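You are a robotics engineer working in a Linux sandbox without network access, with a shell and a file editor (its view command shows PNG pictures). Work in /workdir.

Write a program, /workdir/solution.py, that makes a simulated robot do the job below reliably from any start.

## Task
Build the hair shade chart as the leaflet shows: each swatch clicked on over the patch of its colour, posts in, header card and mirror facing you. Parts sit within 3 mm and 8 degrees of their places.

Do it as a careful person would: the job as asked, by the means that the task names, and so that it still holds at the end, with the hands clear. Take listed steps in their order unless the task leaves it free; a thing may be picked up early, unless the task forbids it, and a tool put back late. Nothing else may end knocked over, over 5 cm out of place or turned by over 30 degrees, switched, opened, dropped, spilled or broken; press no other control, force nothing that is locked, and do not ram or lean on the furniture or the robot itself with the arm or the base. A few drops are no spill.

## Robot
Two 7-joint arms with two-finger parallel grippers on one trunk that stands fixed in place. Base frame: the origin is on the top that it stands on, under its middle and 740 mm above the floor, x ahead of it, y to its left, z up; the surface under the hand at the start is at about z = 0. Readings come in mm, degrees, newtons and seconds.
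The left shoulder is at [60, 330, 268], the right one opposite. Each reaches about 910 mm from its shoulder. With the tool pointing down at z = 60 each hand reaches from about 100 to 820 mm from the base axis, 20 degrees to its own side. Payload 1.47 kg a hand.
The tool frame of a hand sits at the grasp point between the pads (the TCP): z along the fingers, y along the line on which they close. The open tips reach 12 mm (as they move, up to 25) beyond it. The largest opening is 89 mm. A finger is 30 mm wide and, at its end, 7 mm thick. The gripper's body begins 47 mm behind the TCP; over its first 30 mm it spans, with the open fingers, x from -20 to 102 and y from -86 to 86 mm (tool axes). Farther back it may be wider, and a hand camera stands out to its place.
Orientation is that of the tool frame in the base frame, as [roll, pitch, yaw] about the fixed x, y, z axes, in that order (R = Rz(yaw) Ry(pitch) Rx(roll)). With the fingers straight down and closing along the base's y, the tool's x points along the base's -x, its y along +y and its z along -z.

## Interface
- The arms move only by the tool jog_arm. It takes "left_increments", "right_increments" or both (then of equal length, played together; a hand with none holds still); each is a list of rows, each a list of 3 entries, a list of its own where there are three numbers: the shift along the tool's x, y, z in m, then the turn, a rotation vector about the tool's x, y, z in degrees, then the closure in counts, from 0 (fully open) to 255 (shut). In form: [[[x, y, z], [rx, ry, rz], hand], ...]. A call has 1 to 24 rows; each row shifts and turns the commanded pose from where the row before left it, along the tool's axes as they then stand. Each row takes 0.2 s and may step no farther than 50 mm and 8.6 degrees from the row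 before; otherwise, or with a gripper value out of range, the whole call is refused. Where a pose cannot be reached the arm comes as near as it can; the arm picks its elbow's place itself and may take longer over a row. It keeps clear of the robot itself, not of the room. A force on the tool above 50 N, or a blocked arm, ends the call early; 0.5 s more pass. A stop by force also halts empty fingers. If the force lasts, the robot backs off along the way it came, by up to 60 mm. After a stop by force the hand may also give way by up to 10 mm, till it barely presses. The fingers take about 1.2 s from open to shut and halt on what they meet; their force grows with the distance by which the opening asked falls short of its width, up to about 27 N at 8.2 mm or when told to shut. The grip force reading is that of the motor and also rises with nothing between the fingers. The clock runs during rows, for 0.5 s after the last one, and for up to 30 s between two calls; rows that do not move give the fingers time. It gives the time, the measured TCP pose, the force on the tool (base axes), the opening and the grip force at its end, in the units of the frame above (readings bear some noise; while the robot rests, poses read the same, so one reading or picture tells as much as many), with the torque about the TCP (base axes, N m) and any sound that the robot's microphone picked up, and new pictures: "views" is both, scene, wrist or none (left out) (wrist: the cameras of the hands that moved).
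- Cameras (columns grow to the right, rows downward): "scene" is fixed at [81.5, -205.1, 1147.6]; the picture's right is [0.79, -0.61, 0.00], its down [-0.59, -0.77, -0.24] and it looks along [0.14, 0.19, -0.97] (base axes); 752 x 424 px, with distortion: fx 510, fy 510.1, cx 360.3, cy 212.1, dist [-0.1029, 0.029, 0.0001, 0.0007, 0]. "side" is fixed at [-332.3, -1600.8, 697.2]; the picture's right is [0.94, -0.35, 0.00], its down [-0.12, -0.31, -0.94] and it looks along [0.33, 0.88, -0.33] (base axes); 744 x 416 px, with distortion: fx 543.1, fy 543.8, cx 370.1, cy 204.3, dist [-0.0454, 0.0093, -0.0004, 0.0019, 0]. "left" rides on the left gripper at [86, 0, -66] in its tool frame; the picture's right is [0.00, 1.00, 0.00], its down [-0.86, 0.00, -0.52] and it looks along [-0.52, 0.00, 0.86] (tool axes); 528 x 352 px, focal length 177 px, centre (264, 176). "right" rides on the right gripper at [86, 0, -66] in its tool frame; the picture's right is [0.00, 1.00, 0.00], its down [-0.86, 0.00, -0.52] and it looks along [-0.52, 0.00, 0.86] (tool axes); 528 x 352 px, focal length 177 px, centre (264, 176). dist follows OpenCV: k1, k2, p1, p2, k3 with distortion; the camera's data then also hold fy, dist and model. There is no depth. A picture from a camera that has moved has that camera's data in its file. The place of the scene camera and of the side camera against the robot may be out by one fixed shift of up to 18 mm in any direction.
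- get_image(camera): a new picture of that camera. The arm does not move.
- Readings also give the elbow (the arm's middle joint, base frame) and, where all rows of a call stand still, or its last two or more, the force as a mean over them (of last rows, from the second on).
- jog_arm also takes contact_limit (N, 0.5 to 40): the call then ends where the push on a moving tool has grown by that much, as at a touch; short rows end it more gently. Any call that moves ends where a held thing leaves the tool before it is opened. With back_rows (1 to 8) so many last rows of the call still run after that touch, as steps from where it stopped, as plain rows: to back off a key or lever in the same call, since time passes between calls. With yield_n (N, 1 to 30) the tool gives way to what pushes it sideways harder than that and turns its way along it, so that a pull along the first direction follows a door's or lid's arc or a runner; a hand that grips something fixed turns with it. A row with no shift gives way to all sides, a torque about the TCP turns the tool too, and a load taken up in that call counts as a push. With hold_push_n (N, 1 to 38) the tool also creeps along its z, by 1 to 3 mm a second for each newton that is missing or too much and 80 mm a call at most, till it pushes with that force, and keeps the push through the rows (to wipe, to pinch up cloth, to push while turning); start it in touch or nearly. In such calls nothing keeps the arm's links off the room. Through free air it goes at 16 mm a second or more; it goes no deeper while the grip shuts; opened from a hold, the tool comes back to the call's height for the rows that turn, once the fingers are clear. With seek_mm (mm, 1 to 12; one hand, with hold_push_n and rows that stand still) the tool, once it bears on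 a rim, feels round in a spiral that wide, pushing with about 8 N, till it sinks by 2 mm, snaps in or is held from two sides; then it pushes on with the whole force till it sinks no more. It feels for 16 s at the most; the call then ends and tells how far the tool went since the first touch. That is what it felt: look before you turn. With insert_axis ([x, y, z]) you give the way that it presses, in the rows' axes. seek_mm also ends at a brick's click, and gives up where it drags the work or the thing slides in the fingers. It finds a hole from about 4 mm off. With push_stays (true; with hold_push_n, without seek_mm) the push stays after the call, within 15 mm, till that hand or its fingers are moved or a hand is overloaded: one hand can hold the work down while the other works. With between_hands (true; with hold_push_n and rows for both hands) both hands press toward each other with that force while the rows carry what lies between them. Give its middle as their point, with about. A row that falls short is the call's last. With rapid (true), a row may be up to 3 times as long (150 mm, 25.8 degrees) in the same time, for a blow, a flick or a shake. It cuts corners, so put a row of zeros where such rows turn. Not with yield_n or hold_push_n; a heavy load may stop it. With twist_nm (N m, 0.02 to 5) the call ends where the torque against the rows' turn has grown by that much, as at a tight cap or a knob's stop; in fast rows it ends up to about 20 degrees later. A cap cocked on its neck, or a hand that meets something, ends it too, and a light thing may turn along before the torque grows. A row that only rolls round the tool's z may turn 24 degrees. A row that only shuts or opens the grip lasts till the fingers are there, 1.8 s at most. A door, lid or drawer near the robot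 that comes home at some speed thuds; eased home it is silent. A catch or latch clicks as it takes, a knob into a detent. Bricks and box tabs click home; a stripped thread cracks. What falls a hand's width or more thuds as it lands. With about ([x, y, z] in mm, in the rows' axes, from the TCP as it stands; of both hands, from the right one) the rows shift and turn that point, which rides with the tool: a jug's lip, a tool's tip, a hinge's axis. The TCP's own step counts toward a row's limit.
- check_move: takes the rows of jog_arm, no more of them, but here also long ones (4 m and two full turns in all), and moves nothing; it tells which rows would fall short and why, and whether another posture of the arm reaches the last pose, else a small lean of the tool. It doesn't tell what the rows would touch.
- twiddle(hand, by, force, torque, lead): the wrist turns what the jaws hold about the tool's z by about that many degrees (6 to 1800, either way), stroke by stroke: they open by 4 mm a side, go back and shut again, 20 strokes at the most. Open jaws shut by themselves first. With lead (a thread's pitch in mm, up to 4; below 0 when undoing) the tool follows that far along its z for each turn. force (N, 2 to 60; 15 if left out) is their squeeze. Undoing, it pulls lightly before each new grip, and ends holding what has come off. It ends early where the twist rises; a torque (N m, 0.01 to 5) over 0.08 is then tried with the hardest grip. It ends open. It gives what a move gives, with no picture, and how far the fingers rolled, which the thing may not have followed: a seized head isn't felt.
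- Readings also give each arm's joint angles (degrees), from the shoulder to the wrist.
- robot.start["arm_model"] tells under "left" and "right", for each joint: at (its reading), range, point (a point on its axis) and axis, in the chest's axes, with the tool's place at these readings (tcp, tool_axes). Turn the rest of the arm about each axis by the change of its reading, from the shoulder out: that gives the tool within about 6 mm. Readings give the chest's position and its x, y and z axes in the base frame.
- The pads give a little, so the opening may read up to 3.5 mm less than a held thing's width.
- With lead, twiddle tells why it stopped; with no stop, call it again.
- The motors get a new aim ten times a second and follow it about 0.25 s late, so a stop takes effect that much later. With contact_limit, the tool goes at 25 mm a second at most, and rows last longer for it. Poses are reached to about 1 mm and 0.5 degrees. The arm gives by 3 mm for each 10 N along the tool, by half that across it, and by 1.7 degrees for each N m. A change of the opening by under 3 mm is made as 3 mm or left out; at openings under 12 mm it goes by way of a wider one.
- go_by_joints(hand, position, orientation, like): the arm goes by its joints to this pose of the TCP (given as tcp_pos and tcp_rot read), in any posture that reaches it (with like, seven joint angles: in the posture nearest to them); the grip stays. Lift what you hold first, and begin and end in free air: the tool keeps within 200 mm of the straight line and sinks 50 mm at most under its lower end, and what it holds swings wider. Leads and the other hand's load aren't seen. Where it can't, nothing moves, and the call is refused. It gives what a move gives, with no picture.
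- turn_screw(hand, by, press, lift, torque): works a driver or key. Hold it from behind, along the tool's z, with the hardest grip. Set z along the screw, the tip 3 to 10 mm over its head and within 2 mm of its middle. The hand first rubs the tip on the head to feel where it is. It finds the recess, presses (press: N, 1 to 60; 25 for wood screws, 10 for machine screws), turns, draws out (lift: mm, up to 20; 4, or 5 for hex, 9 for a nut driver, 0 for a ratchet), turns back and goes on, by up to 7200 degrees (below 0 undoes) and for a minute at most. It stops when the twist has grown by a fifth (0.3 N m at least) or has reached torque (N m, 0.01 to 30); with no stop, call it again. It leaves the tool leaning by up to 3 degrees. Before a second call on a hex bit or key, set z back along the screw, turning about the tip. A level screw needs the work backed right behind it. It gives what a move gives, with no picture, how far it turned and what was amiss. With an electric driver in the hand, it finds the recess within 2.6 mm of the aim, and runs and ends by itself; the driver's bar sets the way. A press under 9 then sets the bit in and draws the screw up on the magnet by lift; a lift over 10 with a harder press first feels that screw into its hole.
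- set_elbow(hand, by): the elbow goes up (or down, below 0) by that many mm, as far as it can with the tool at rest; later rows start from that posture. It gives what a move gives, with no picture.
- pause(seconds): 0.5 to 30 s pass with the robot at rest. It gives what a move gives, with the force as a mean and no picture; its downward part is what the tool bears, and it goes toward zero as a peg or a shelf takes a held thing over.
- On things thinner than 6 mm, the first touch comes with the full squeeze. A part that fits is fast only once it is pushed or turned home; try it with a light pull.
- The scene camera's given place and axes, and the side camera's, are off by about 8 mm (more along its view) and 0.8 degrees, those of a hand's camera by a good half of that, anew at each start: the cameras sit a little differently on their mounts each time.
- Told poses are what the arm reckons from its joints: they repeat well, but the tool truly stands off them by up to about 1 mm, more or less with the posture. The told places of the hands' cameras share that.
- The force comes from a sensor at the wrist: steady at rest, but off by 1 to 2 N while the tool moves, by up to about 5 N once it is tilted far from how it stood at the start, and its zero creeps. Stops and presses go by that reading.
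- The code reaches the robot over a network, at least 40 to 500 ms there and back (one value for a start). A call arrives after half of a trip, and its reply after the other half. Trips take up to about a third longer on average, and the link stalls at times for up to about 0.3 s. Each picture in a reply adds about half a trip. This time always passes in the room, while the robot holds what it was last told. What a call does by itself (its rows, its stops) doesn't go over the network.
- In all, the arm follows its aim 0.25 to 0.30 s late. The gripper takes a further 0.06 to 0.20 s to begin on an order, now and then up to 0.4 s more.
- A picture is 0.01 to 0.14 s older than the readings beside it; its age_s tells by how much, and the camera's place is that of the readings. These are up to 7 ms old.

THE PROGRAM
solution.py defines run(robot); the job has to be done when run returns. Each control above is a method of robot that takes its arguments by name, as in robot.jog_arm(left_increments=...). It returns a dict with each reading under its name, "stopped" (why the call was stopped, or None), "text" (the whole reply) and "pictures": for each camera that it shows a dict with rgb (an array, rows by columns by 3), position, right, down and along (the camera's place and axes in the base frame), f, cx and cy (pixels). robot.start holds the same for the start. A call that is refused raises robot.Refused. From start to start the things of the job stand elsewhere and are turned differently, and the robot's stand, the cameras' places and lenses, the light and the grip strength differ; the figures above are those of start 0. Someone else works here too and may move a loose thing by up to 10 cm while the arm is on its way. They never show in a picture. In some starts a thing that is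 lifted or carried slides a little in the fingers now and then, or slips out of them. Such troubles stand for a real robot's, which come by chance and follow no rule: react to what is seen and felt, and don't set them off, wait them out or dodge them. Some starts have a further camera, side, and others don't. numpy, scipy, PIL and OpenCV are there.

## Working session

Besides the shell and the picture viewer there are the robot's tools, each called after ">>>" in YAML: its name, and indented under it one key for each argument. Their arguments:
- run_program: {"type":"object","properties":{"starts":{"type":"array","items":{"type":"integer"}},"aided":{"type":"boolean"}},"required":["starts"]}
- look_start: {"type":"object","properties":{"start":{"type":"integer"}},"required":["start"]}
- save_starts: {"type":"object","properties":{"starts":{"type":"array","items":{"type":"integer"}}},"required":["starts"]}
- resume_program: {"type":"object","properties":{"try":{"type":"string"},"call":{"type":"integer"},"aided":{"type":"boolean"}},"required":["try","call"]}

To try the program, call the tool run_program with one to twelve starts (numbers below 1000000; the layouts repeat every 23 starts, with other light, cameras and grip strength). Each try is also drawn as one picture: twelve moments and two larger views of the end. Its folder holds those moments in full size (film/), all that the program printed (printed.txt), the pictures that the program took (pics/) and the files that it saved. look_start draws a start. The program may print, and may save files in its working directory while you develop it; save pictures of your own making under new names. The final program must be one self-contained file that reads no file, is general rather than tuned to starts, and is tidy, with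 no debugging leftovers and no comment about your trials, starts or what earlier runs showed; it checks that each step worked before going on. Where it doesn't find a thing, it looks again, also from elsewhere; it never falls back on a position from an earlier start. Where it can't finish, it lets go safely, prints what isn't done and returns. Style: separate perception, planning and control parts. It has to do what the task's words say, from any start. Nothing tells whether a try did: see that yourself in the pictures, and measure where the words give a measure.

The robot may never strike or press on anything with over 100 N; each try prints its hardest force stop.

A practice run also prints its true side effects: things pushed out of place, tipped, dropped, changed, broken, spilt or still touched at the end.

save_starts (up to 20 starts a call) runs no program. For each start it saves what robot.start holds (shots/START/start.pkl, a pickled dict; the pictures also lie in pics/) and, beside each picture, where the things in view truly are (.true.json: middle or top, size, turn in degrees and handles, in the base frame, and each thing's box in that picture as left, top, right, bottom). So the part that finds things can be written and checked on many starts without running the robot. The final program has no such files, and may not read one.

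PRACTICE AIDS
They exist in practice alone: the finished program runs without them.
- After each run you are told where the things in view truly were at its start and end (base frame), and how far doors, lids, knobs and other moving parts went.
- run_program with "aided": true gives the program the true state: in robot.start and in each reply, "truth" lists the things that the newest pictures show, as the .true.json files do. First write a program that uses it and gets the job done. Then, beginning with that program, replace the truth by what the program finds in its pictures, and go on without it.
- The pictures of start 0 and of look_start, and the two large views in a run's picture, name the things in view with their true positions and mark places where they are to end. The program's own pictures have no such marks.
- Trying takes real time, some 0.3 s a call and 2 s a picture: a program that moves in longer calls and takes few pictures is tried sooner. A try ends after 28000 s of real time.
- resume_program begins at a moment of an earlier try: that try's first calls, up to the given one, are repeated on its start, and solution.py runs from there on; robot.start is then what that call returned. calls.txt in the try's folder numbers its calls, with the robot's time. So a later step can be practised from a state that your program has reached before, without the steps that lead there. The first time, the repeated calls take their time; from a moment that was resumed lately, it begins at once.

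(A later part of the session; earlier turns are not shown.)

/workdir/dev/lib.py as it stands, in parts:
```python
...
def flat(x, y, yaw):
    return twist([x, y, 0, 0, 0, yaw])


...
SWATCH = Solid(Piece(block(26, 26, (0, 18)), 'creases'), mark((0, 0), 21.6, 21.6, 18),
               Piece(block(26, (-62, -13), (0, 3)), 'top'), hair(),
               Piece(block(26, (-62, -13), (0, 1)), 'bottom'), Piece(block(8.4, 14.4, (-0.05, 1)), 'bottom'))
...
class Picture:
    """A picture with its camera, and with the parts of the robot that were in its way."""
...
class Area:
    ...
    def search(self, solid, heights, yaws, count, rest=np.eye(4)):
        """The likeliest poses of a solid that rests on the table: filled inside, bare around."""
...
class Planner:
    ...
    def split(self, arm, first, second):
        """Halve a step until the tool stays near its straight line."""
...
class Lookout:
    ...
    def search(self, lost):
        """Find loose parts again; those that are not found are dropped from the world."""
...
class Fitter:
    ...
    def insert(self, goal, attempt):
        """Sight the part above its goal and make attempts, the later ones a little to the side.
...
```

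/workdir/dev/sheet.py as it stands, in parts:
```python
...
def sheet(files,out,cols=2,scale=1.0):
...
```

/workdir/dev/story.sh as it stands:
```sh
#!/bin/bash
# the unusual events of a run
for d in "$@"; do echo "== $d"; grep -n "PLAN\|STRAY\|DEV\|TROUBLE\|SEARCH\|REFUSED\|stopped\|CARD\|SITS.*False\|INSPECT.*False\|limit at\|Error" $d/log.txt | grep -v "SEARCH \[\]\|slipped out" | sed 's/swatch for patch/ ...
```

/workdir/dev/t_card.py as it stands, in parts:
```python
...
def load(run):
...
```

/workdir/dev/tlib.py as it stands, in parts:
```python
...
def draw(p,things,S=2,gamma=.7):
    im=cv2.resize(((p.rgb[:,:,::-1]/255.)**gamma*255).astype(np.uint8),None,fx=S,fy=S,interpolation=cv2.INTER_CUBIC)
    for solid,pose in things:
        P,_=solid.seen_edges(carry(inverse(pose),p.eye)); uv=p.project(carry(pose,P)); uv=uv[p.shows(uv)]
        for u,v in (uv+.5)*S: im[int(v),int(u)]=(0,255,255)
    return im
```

```bash
cd /workdir && grep -h -B3 -A3 "seek_mm" runs/025_start100/log.txt | sed -n 1,32p | cut -c1-250; grep -h "seek_mm" runs/025_*/log.txt | sed 's/.*seek_mm.: 4} *//' | sed 's/[-0-9.]\+/N/g' | sort | uniq -c; grep -n -B6 -A14 "pop" runs/025_start108/log.txt | cut -c1-250
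```

```text
   board offset [-0.6 -0.5 -0.1 -0.   0.   0. ]
   in hand 1 [-0.8 -0.2  0.   0.   0.  -0.1] 0.78 
  #59 135s jo r [374.9 188.8  56.5] F [-0.6  0.   0. ] T [-0.01, -0.09, -0.01] w 26.1 {'contact_limit': 5.0}   
  #60 138s jo r [374.1 190.   46.8] F [-0.9  0.7  0.8] T [-0.02, -0.06, 0.0] w 26.1 {'hold_push_n': 24, 'seek_mm': 4}  row 8: it sank and bears again, or is held from two sides; the command {'the right ': [-0.5, 0.0, -5.5], 'heard': 'snap'}
  #61 140s jo r [374.1 190.   46.6] F [-0.3  0.3  0. ] T [-0.04, -0.05, 0.0] w 34.3    
  #62 141s jo r [374.1 190.  146.8] F [-0.5 -0.3 -0.3] T [0.03, -0.07, -0.01] w 34.3    
  #63 picture 23 right [289.4 193.  213.2]
--
   board offset [ 0.6  0.7 -0.   0.  -0.  -0. ]
   in hand 1 [-0.3 -0.2  0.   0.   0.   0.2] 0.94 
  #74 167s jo l [374.9 136.4  56.6] F [-0.1  0.3  0.1] T [-0.04, -0.03, -0.01] w 26.1 {'contact_limit': 5.0}   
  #75 176s jo l [374.8 136.4  46.8] F [-0.5  0.7  1.6] T [-0.06, -0.07, 0.0] w 26.1 {'hold_push_n': 24, 'seek_mm': 4}  row 8: it sank and bears again, or is held from two sides; the command {'the left ': [-0.5, 0.4, -1.1], 'heard': 'snap'}
  #76 177s jo l [374.8 136.4  46.7] F [-0.4  0.4  0.4] T [-0.06, -0.05, 0.0] w 34.3    
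  #77 179s jo l [374.6 136.8 147.3] F [-0.2  0.2  0.3] T [-0.02, -0.01, 0.0] w 34.3    
  #78 picture 26 left [457.1 141.  212. ]
--
   board offset [-0.8 -0.4 -0.1 -0.  -0.   0. ]
   in hand 1 [ 0.  -0.5 -0.   0.  -0.  -0.3] 0.7 
  #91 206s jo r [375.7  82.   56.2] F [-0.3  0.3 -0.3] T [-0.05, -0.06, 0.0] w 26.1 {'contact_limit': 5.0}   
  #92 214s jo r [376.1  81.9  46.1] F [-0.3 -0.1  0.8] T [-0.24, 0.04, 0.0] w 26.1 {'hold_push_n': 24, 'seek_mm': 4}  row 8: it sank and bears again, or is held from two sides; the command {'the right ': [-0.2, -0.5, -1.3], 'heard': 'snap'}
  #93 215s jo r [376.   81.7  46. ] F [-0.4  0.2 -0.4] T [-0.02, -0.07, -0.01] w 34.3    
  #94 216s jo r [375.6  80.6 147. ] F [-0.4  0.1 -0.6] T [-0.03, -0.07, 0.0] w 34.3    
  #95 picture 29 right [290.3  82.1 212.1]
--
   board offset [ 0.5  1.2  0.1  0.  -0.  -0. ]
   in hand 2 [ 0.2  0.5  1.9 -0.2  4.  -0.5] 0.88 
  #110 242s jo r [372.1  27.6  61.7] F [-0.6  0.7 -0.6] T [-0.09, -0.1, -0.04] w 26.1 {'contact_limit': 5.0}   
  #111 251s jo r [371.4  27.6  50.3] F [ 0.1  0.9 -0.1] T [-0.11, -0.05, -0.03] w 26.1 {'hold_push_n': 24, 'seek_mm': 4}  row 8: it sank and bears again, or is held from two sides; the command {'the right ': [-0.5, -0.6, -1.4], 'heard': 'snap'}
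  #112 252s jo r [371.4  27.6  50.2] F [-0.1  0.2 -0.5] T [-0.04, -0.05, -0.02] w 34.3    
  #113 254s jo r [371.3  26.9 147.8] F [-0.3  0.3 -0.6] T [-0.06, -0.07, -0.03] w 34.3    
  #114 picture 34 right [442.9  20.8 229.3]
--
      2 row N: it sank and bears again, or is held from two sides; the command {'the left ': [N, N, N], 'heard': 'snap', 'stops so far': 'N, the hardest at N N'}
     41 row N: it sank and bears again, or is held from two sides; the command {'the left ': [N, N, N], 'heard': 'snap'}
      1 row N: it sank and bears again, or is held from two sides; the command {'the left ': [N, N, N]}
      1 row N: it sank and bears again, or is held from two sides; the command {'the right ': [N, N, N], 'heard': 'snap', 'stops so far': 'N, the hardest at N N'}
     46 row N: it sank and bears again, or is held from two sides; the command {'the right ': [N, N, N], 'heard': 'snap'}
      3 {'the right ': [N, N, N]}
285-   board offset [-0.4  0.4 -0.3 -0.   0.1 -0. ]
286-   in hand 1 [-0.1 -0.5  0.   0.  -0.  -0.3] 0.8 
287-  #208 449s jo r [282.8  89.3  56.3] F [-0.1 -0.5  0.1] T [0.07, 0.01, 0.0] w 26.0 {'contact_limit': 5.0}   
288-  #209 467s jo r [283.2  89.3  47.4] F [-11.7   9.7   6.8] T [0.2, 0.27, -0.12] w 26.0 {'hold_push_n': 24, 'seek_mm': 4}   {'the right ': [0.1, -0.8, 0.0]}
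289-  #210 469s jo r [283.3  89.6  45.6] F [-15.8   2.7  23.3] T [0.0, 0.34, -0.07] w 26.0 {'hold_push_n': 24}   {'heard': 'snap'}
290-  #211 471s jo r [283.2  89.7  45.6] F [-0.5 -0.1 -0.2] T [0.02, -0.06, -0.01] w 34.3    
291:  #212 472s jo r [288.7  84.5  60.7] F [2.2 1.8 1.1] T [0.1, -0.06, -0.06] w 34.9   row 3: the force on the tool passed its limit at 50 N (the readings ar {'heard': 'pop', 'stops so far': '1, the hardest at 50 N'}
292-  #213 picture 56 right [203.4  78.7 124.5]
293-   board offset [-0.5  0.2 -0.2  0.   0.1 -0. ]
294-     fit [ 0.2  0.1  0.1  0.1  0.5 -0.5] 0.79
295-SITS swatch for patch 5 True
296-PLAN swatch for patch 6 [241.9 440.4   0. ] h136.8 t0.0 left grip 26 lean 28 28  cost 6.4 = g5.4 p0.0 q0.4 -> [283.1  35.3  18. ] h-90.0 t0.0
297-  #214 475s jo l [446.9 398.5 395.1] F [-0.2  0.1 -0.1] T [0.0, -0.02, -0.01] w 41.7    {'stops so far': '1, the hardest at 50 N'}
298-  #215 477s go l [246.9 445.7 144.5] F [ 0.5 -0.4  0. ] T [0.05, 0.08, -0.05] w 41.7    {'stops so far': '1, the hardest at 50 N'}
299-  #216 picture 57 left [330.1 530.8 162.4]
300-     fit [ 1.1  0.4  0.   0.   0.  -0.1] 0.98
301-  #217 479s jo l [246.5 446.4 144.4] F [ 0.4 -0.2  0.2] T [0.05, 0.07, -0.04] w 41.7    {'stops so far': '1, the hardest at 50 N'}
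302-  #218 484s jo l [246.3 446.1  32.9] F [ 0.3 -0.4  0.4] T [0.08, 0.04, -0.04] w 41.7 {'contact_limit': 5.0}   {'stops so far': '1, the hardest at 50 N'}
303-  #219 485s jo l [246.4 446.1  32.9] F [ 0.3 -0.4  0.4] T [0.07, 0.04, -0.05] w 26.0    {'stops so far': '1, the hardest at 50 N'}
304-  #220 487s jo l [245.3 445.6  84.7] F [ 0.4 -0.6  0.1] T [0.09, 0.06, -0.05] w 26.0    {'stops so far': '1, the hardest at 50 N'}
305-  #221 491s go r [ 447.3 -262.4  395.6] F [-0.2  0.  -0.4] T [-0.01, 0.0, -0.01] w 38.1    {'stops so far': '1, the hardest at 50 N'}
```

```bash
cd /workdir && W=170 dev/story.sh runs/025_start104 | head -70; cat dev/t_plan.py | head -40; cat dev/cases.py | head -40; ls runs/025_start104 runs/025_start104/film
```

```text
== runs/025_start104
37:CARD [413.4 462.3   4.2] h-89.9 t0.8
68:CARD [413.2 462.2   4.1] h-90.0 t1.1
87:PLAN sw 1 [ 11.  -94.8   0. ] h22.1 t0.0 left grip 26 lean 14 14  c2.6 -> [108.7 -70.8   0.1] h22.1 t0.0
110:PLAN sw 1 [108.7 -70.8   0.1] h22.1 t0.0 left grip 26 lean 0 0  c6.6 -> [325.2 240.6  18. ] h-89.9 t0.0
139:PLAN sw 2 [209.6 374.3   0. ] h133.9 t0.0 left grip 26 lean 28 28  c11.5 -> [280.3 369.5   0. ] h133.9 t0.0
147:TROUBLE the fingers did not close on the sw 2
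152:SEARCH ['sw 2']
165:STRAY sw 2 [124.8 395.4   0. ] h159.2 t0.0 [0.0, 0.0, 1.0] 0.87 
166:PLAN sw 2 [124.8 395.4   0. ] h159.2 t0.0 NONE
167:TROUBLE no hand can bring the sw 2 to its place
189:PLAN sw 4 [ 39.1 459.5   0. ] h-19.7 t0.0 left grip 0 lean 40 40 DRAG c14.3 -> [  8.4 533.4   0. ] h-19.7 t0.0
199:SEARCH ['sw 4']
211:STRAY sw 4 [ 13.7 516.9   0. ] h-22.2 t0.0 [0.0, 0.0, 1.0] 0.64 
221:STRAY sw 4 [ 13.7 516.9   0. ] h-22.0 t0.0 [0.0, 0.0, 1.0] 0.67 
257:STRAY sw 4 [ 10.6 517.2   1.4] h-19.0 t10.3 [-0.18, 0.03, 0.98] 0.66 
267:STRAY sw 4 [ 13.8 517.    0. ] h-22.1 t0.0 [0.0, 0.0, 1.0] 0.64 
268:TROUBLE the sw 4 is lost
438:PLAN header card [413.2 462.2   4.1] h-90.0 t1.1 left grip 5 lean 1 0  c0.9 -> [387.3 140.7  41.5] h-89.9 t0.0
534:PLAN sw 2 [124.8 395.4   0. ] h159.2 t0.0 left grip 0 lean 40 40 DRAG c18.8 -> [155.4 469.3   0. ] h159.2 t0.0
544:SEARCH ['sw 2']
555:STRAY sw 2 [ 20.1 517.3   6.5] h-24.3 t8.6 [-0.13, 0.08, 0.99] 0.82 
565:STRAY sw 2 [124.9 395.5   0. ] h159.1 t0.0 [0.0, 0.0, 1.0] 0.57 
598:STRAY sw 2 [120.  401.1   2. ] h154.6 t7.5 [0.13, 0.01, 0.99] 0.68 
609:STRAY sw 2 [125.5 394.9   0. ] h159.0 t0.0 [0.0, 0.0, 1.0] 0.72 
610:PLAN sw 2 [125.5 394.9   0. ] h159.0 t0.0 left grip 0 lean 40 40 DRAG c18.8 -> [156.1 468.8   0. ] h159.0 t0.0
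620:SEARCH ['sw 2']
631:STRAY sw 2 [126.6 395.7   5. ] h159.9 t1.4 [-0.01, 0.02, 1.0] 0.69 
641:STRAY sw 2 [126.1 395.6   4. ] h159.5 t1.9 [0.02, 0.02, 1.0] 0.66 
669:STRAY sw 2 [124.8 398.4  -0.9] h158.6 t6.8 [0.12, -0.03, 0.99] 0.68 
680:STRAY sw 2 [125.6 394.5   0. ] h159.4 t0.0 [0.0, 0.0, 1.0] 0.72 
681:PLAN sw 2 [125.6 394.5   0. ] h159.4 t0.0 left grip 0 lean 40 40 DRAG c18.8 -> [156.2 468.4   0. ] h159.4 t0.0
691:SEARCH ['sw 2']
702:STRAY sw 2 [125.2 397.9   0. ] h158.8 t0.0 [0.0, 0.0, 1.0] 0.75 
712:STRAY sw 2 [126.3 396.2   4.2] h159.8 t2.7 [0.03, 0.03, 1.0] 0.7 
713:PLAN sw 2 [126.3 396.2   4.2] h159.8 t2.7 NONE
714:TROUBLE no hand can bring the sw 2 to its place
715:TROUBLE the sw 4 is lost
from tlib import *
import lib
from fake import Fake
names='black brown gold silver purple red orange pink'.split()
def setup(s):
    f=Fake(s,lib); w=World(); rig=Rig(f,w)
    P=[rig.picture(f.start['pictures']['scene'])]+[rig.picture(f.start['pictures'][h.side],h) for h in rig.hands.values()]
    for p in P: w.widen(p)
    T=truth(s); D=dict(T)
    for n,pose in T:
        solid={'post':POST,'mirror':MIRROR,'card':CARD,'leaflet':LEAFLET,'carton':Solid(Piece(block(150,120,(0,90))))}.get(n,SWATCH)
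        w.things.append(Thing(n,solid,pose))
    w.things.append(Thing('rack',RACK,D['card']@shift(z=-4)))
    a=Area(w,P,w.things,8)
    yaw=-135 if s in (2,5) else -90
    sc,b=a.search(BOARD,[10],[yaw],1)[0]
    w.board=Thing('board',BOARD,b); w.things.append(w.board); w.floor=0
    return f,w,rig
if __name__=='__main__':
  for s in map(int,sys.argv[1:]) if sys.argv[1:] else range(23):
    f,w,rig=setup(s); b=w.board.pose; t=time.time()
    by=lambda n:[t for t in w.things if t.name==n]
    jobs=[(by(n)[0],[b@shift(*p,BOARD_TOP)]) for n,p in zip(names,PEGS) if by(n)]
    jobs+=[(t,[b@shift(*p,SOCKET_FLOOR)@turn(z=a) for a in (0,180)]) for t,p in zip(by('post'),POST_SOCKETS)]
    jobs+=[(by('card')[0],[b@shift(0,100,30)]),(by('mirror')[0],[b@shift(*MIRROR_SOCKET,SOCKET_FLOOR)])]
    out=[]
    for part,goals in jobs:
        for leg in range(3):
            tr=Errand(rig.planner,part).plan(goals)
            if tr is None: out.append(f'{part.name}:NONE{part.pose[:2,3].round()}/{heading(part.pose):.0f}'); break
            done=any(tr.goal is g for g in goals)
            if tr.cost>14 or not done or leg: out.append(f'{part.name}{"" if done else ">"+str(tr.goal[:2,3].round())}:{"" if tr.grip.width else "DRAG"}{tr.arm.side[0]}{tr.cost:.0f}(g{tr.grip.cost:.0f} p{tr.pick.cost:.0f} q{tr.place.cost:.0f})')
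            part.pose=tr.goal
            if done: break
        part.pose=goals[0]
    print(s,len(jobs),' '.join(out),f'{time.time()-t:.1f}s')
from tlib import *
import lib
def unpack(t):
    name,solid,pose,colour,fitted=t
    return Thing(name,getattr(lib,solid) if isinstance(solid,str) else Solid(Piece(solid,None)),pose,colour,fitted)
NAMES='black brown gold silver purple red orange pink'.split()
def cases(pattern='023_*'):
    for d in sorted(glob.glob(f'/workdir/runs/{pattern}')):
        A=pickle.load(open(d+'/pictures.pkl','rb'))
        for i,c in enumerate(pickle.load(open(d+'/cases.pkl','rb'))):
            w=World(); w.things=[unpack(t) for t in c['things']]; w.board=w.things[0]; w.outline=c['outline']; w.floor=0
            w.table_sides=ConvexHull(w.outline).equations; w.walls=ConvexHull(np.r_[w.outline,[(-450,-560),(-450,560)]]).equations
            lost=unpack(c['lost']); key=NAMES[int(lost.name[-1])-1] if lost.solid is SWATCH else lost.name
            T=sorted([t for t in c['truth'] if key in t['name']],key=lambda t:(t['centre'][2]>45)*200+np.linalg.norm(np.array(t['centre'][:2])-lost.pose[:2,3]))
            yield dict(id=d.split('start')[1]+'.'+str(i),world=w,lost=lost,key=key,true=T[0] if T else None,args=[A[n] for n in c['pictures']],parts=[unpack(t) for t in c['parts']],goals=c['goals'],survey=A[:16])
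def crop(p,things,centre,half=55,S=3,out=200):
    u,v=(p.project(np.array([centre]))[0]+.5)*S; r=int(70*p.lens[0,0]/np.linalg.norm(p.eye-centre)*S)
    return cv2.resize(cv2.getRectSubPix(draw(p,things,S),(2*r,2*r),(float(u),float(v))),(out,out),interpolation=cv2.INTER_AREA)
def grid_image(ims,cols,path):
    ims=ims+[ims[0]*0]*(-len(ims)%cols)
    cv2.imwrite(path,np.vstack([np.hstack(ims[i:i+cols]) for i in range(0,len(ims),cols)]))
ALL=[]
def _one(a): return a[0](ALL[a[1]])
def each(f,ids=None):
    from multiprocessing import Pool
    cv2.setNumThreads(1)
    ALL[:]=[c for c in cases() if not ids or c['id'] in ids or c['key'] in ids]
    with Pool(2) as pool: yield from pool.imap(_one,[(f,i) for i in range(len(ALL))])
runs/025_start104:
calls.txt
film
film.png
log.txt
pics
pictures.pkl
printed.txt
solution.py
worlds.pkl

runs/025_start104/film:
00_0s.png
01_48s.png
02_76s.png
03_123s.png
04_205s.png
05_290s.png
06_383s.png
07_548s.png
08_759s.png
09_992s.png
10_1117s.png
11_1270s.png
```

```bash
cd /workdir && sed -n '139,166p;189,212p;534,566p' runs/025_start104/log.txt | cut -c1-200; cat > /tmp/v.py <<'E'
import sys; sys.path.insert(0,'/workdir/dev')
from cases import *
log=open('/workdir/runs/025_start104/log.txt').read().split('\n')
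raw=pickle.load(open('/workdir/runs/025_start104/pictures.pkl','rb'))
ids=[int(re.search(r'picture (\d+)',l).group(1)) for l in log[199:222]+log[544:566] if 'picture' in l]
print(ids)
ims=[]
for i in ids[:3]+ids[-3:]:
    p=Picture(*raw[i]); ims.append(draw(p,[(SWATCH,flat(13.7,516.9,-22.2)),(SWATCH,flat(124.8,395.4,159.2))],1))
sheet(ims,'/tmp/s.png',3,1)
E
python /tmp/v.py
```

```text
PLAN swatch for patch 2 [209.6 374.3   0. ] h133.9 t0.0 left grip 26 lean 28 28  cost 11.5 = g5.4 p5.6 q0.0 -> [280.3 369.5   0. ] h133.9 t0.0
  #112 274s jo l [326.  239.7 147.5] F [ 0.5 -0.3 -0.1] T [0.04, 0.07, -0.01] w 41.2    
  #113 278s go l [215.4 379.5 144.1] F [-0.8 -0.7  0.1] T [0.11, -0.13, 0.0] w 41.2    
  #114 picture 37 left [291.9 454.6 155.6]
     fit [ 0.7 -0.   0.   0.   0.  -0.9] 0.98
  #115 280s jo l [215. 380. 144.] F [-0.6 -0.9  0. ] T [0.12, -0.09, -0.03] w 41.2    
  #116 285s jo l [214.4 379.7  33.1] F [-1.  -0.9  0.2] T [0.13, -0.15, 0.0] w 41.2 {'contact_limit': 5.0}   
  #117 287s jo l [214.2 379.7  33.1] F [-0.9 -0.7  0.7] T [0.13, -0.17, 0.01] w 0.0    
TROUBLE the fingers did not close on the swatch for patch 2
TROUBLE the swatch for patch 2 slipped out
TROUBLE the swatch for patch 2 slipped out
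  #118 288s jo l [214.2 379.7  33.1] F [-0.8 -0.8  0.3] T [0.12, -0.13, 0.0] w 34.0    
  #119 290s jo l [213.5 380.1 144.3] F [-0.8 -0.5 -0.1] T [0.07, -0.12, 0.01] w 34.0    
SEARCH ['swatch for patch 2']
  #120 292s jo l [214.3 379.6 144.2] F [-0.8 -0.7  0.1] T [0.09, -0.12, 0.0] w 88.8    
  #121 293s go l [275.4 419.4 210.4] F [-0.7 -0.4 -0.1] T [0.05, -0.11, -0.01] w 88.8    
  #122 picture 38 left [366.  473.3 233.2]
  #123 296s go l [279.6 203.4 629.5] F [ 1.6 -0.5  0.3] T [0.1, 0.24, -0.03] w 88.8    
  #124 299s go r [226.9 334.9 210.5] F [ 0.1  0.1 -0.5] T [0.0, 0.02, 0.03] w 88.8    
  #125 picture 39 right [227.8 229.6 244.6]
  #126 303s go r [ 401.  -133.7  395.1] F [-0.2  0.4 -0.3] T [-0.08, -0.03, 0.0] w 88.8    
  #127 308s go l [240.7 383.8 217.5] F [ 0.6 -0.2 -0.1] T [0.03, 0.1, 0.0] w 88.8    
  #128 picture 40 left [161.3 429.9 274.9]
   board offset [ 2.9  1.   0.8  0.  -0.2  0.2]
   board offset [-1.9  0.1  0.   0.   0.   0.1]
   board offset [ 2.7  0.8 -0.3 -0.   0.1  0.1]
STRAY swatch for patch 2 [124.8 395.4   0. ] h159.2 t0.0 [0.0, 0.0, 1.0] 0.87 
PLAN swatch for patch 2 [124.8 395.4   0. ] h159.2 t0.0 NONE
PLAN swatch for patch 4 [ 39.1 459.5   0. ] h-19.7 t0.0 left grip 0 lean 40 40 DRAG cost 14.3 = g11.1 p2.9 q0.0 -> [  8.4 533.4   0. ] h-19.7 t0.0
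  #143 374s jo l [240.8 383.7 217.4] F [ 0.4  0.1 -0.2] T [-0.01, 0.06, -0.01] w 0.0    
  #144 377s go l [ 37.5 463.5 140.9] F [ 0.8 -1.1  0.3] T [0.19, 0.11, -0.03] w 0.0    
  #145 picture 44 left [ -8.7 560.5 130.1]
     fit [ 0.1 -1.   0.   0.   0.  -0.9] 0.79
  #146 378s jo l [ 37.2 461.6 140.8] F [ 0.7 -1.1  0.2] T [0.17, 0.09, -0.02] w 0.0    
  #147 383s jo l [ 37.4 462.   50.7] F [ 0.9 -1.1  0.5] T [0.2, 0.13, -0.04] w 0.0 {'contact_limit': 5.0}   
  #148 384s jo l [ 37.1 462.1  46.5] F [ 0.8 -1.1  1. ] T [0.2, 0.11, -0.03] w 0.0 {'contact_limit': 3}  row 5: the force on the tool changed by as much as was asked; the comm 
  #149 389s jo l [  6.5 539.8  46.8] F [ 0.4 -1.2  4.2] T [0.18, 0.13, -0.04] w 0.0 {'hold_push_n': 5}   
  #150 391s jo l [  7.2 538.4 139.7] F [ 1.1 -1.3  0.4] T [0.22, 0.14, -0.05] w 0.0    
SEARCH ['swatch for patch 4']
  #151 393s jo l [  7.2 538.5 139.4] F [ 0.8 -1.2  0.6] T [0.22, 0.12, -0.03] w 88.8    
  #152 394s go l [ -0.5 569.1 210.7] F [ 0.2 -0.5  0.1] T [0.08, 0.03, -0.01] w 88.8    
  #153 picture 45 left [ -1.  674.7 233.2]
  #154 398s go r [ 400.4 -133.9  395.8] F [-0.2  0.7 -0.1] T [-0.11, -0.02, 0.01] w 34.4    
  #155 400s go l [-49.  485.3 210. ] F [ 1.3  0.8 -0.2] T [-0.08, 0.18, -0.02] w 88.8    
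  #156 picture 46 left [-139.8  432.2  233. ]
  #157 406s go l [-13.8 520.7 217.5] F [-0.2  0.  -0.3] T [0.0, -0.03, -0.01] w 88.8    
  #158 picture 47 left [ 64.9 475.9 274.8]
   board offset [ 3.2  3.3  0.5  0.1  0.1 -0.1]
   board offset [0. 0. 0. 0. 0. 0.]
   board offset [0. 0. 0. 0. 0. 0.]
STRAY swatch for patch 4 [ 13.7 516.9   0. ] h-22.2 t0.0 [0.0, 0.0, 1.0] 0.64 
  #159 414s go l [-17.9 507.6 179.2] F [ 0.   0.1 -0.1] T [-0.03, -0.01, -0.01] w 88.8    
PLAN swatch for patch 2 [124.8 395.4   0. ] h159.2 t0.0 left grip 0 lean 40 40 DRAG cost 18.8 = g15.1 p3.4 q0.0 -> [155.4 469.3   0. ] h159.2 t0.0
  #382 894s jo l [267.  134.7 260.4] F [0.2 0.1 0.7] T [-0.02, 0.02, -0.01] w 0.0    
  #383 898s go l [138.9 432.7 140.4] F [-0.8 -1.   1. ] T [0.21, -0.15, 0.04] w 0.0    
  #384 picture 99 left [176.2 533.2 129.1]
     fit [ 1.6 -1.7  0.   0.   0.  -0.4] 0.86
  #385 899s jo l [138.4 434.9 140.2] F [-0.9 -0.9  1.3] T [0.23, -0.17, 0.05] w 0.0    
  #386 904s jo l [138.1 434.4  45.3] F [-0.9 -0.9  0.9] T [0.19, -0.15, 0.06] w 0.0 {'contact_limit': 5.0}   
  #387 906s jo l [138.2 434.7  40.5] F [-0.7 -0.4  2.1] T [0.21, -0.17, 0.05] w 0.0 {'contact_limit': 3}  row 5: the force on the tool changed by as much as was asked; the comm 
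  #388 910s jo l [170.4 506.2  31.3] F [-0.9 -1.1  1.4] T [0.26, -0.17, 0.04] w 0.0 {'hold_push_n': 5}   
  #389 912s jo l [170.1 505.8 141.1] F [-1.  -0.9  1.2] T [0.22, -0.18, 0.06] w 0.0    
SEARCH ['swatch for patch 2']
  #390 914s jo l [170.2 505.9 140.8] F [-1.2 -0.9  1.2] T [0.21, -0.2, 0.08] w 88.8    
  #391 916s go l [192.9 540.1 210.3] F [-0.6 -0.2  1.2] T [0.09, -0.12, 0.02] w 88.8    
  #392 picture 100 left [244.7 632.2 232.4]
  #393 919s go l [192.9 442.7 210.4] F [-1.   0.9  0.8] T [-0.18, -0.18, -0.04] w 88.8    
  #394 picture 101 left [245.2 352.3 233. ]
  #395 924s go l [179.9 491.3 217.3] F [-0.1  0.3  0.8] T [-0.05, -0.03, -0.01] w 88.8    
  #396 picture 102 left [ 88.5 491.6 274.4]
   board offset [ 4.6  1.6  0.4  0.   0.  -0. ]
   board offset [0. 0. 0. 0. 0. 0.]
   board offset [ 1.8  1.8 -0.1 -0.   0.1  0. ]
STRAY swatch for patch 2 [ 20.1 517.3   6.5] h-24.3 t8.6 [-0.13, 0.08, 0.99] 0.82 
  #397 934s go l [ 39.  510.3 176.7] F [-1.  -0.1  0.7] T [0.04, -0.2, 0.02] w 88.8    
  #398 picture 103 left [129.8 563.7 199.7]
  #399 937s go l [-18.2 510.8 177.4] F [0.9 0.  0.8] T [0.03, 0.16, -0.03] w 88.8    
  #400 picture 104 left [-109.9  563.6  199.5]
  #401 941s go l [ 10.5 520.2 178.5] F [-0.4  0.3  0.7] T [-0.06, -0.07, 0.0] w 88.8    
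  #402 picture 105 left [ 10.5 429.5 236. ]
   board offset [ 0.   1.9  0.  -0.  -0.   0.1]
   board offset [1.2 0.3 0.1 0.  0.  0. ]
   board offset [0. 0. 0. 0. 0. 0.]
STRAY swatch for patch 2 [124.9 395.5   0. ] h159.1 t0.0 [0.0, 0.0, 1.0] 0.57 
  #403 957s go l [281.  299.8 336. ] F [0.5 0.4 0.6] T [-0.05, 0.09, -0.02] w 88.8    
[45, 46, 47, 48, 49, 50, 100, 101, 102, 103, 104, 105]
```

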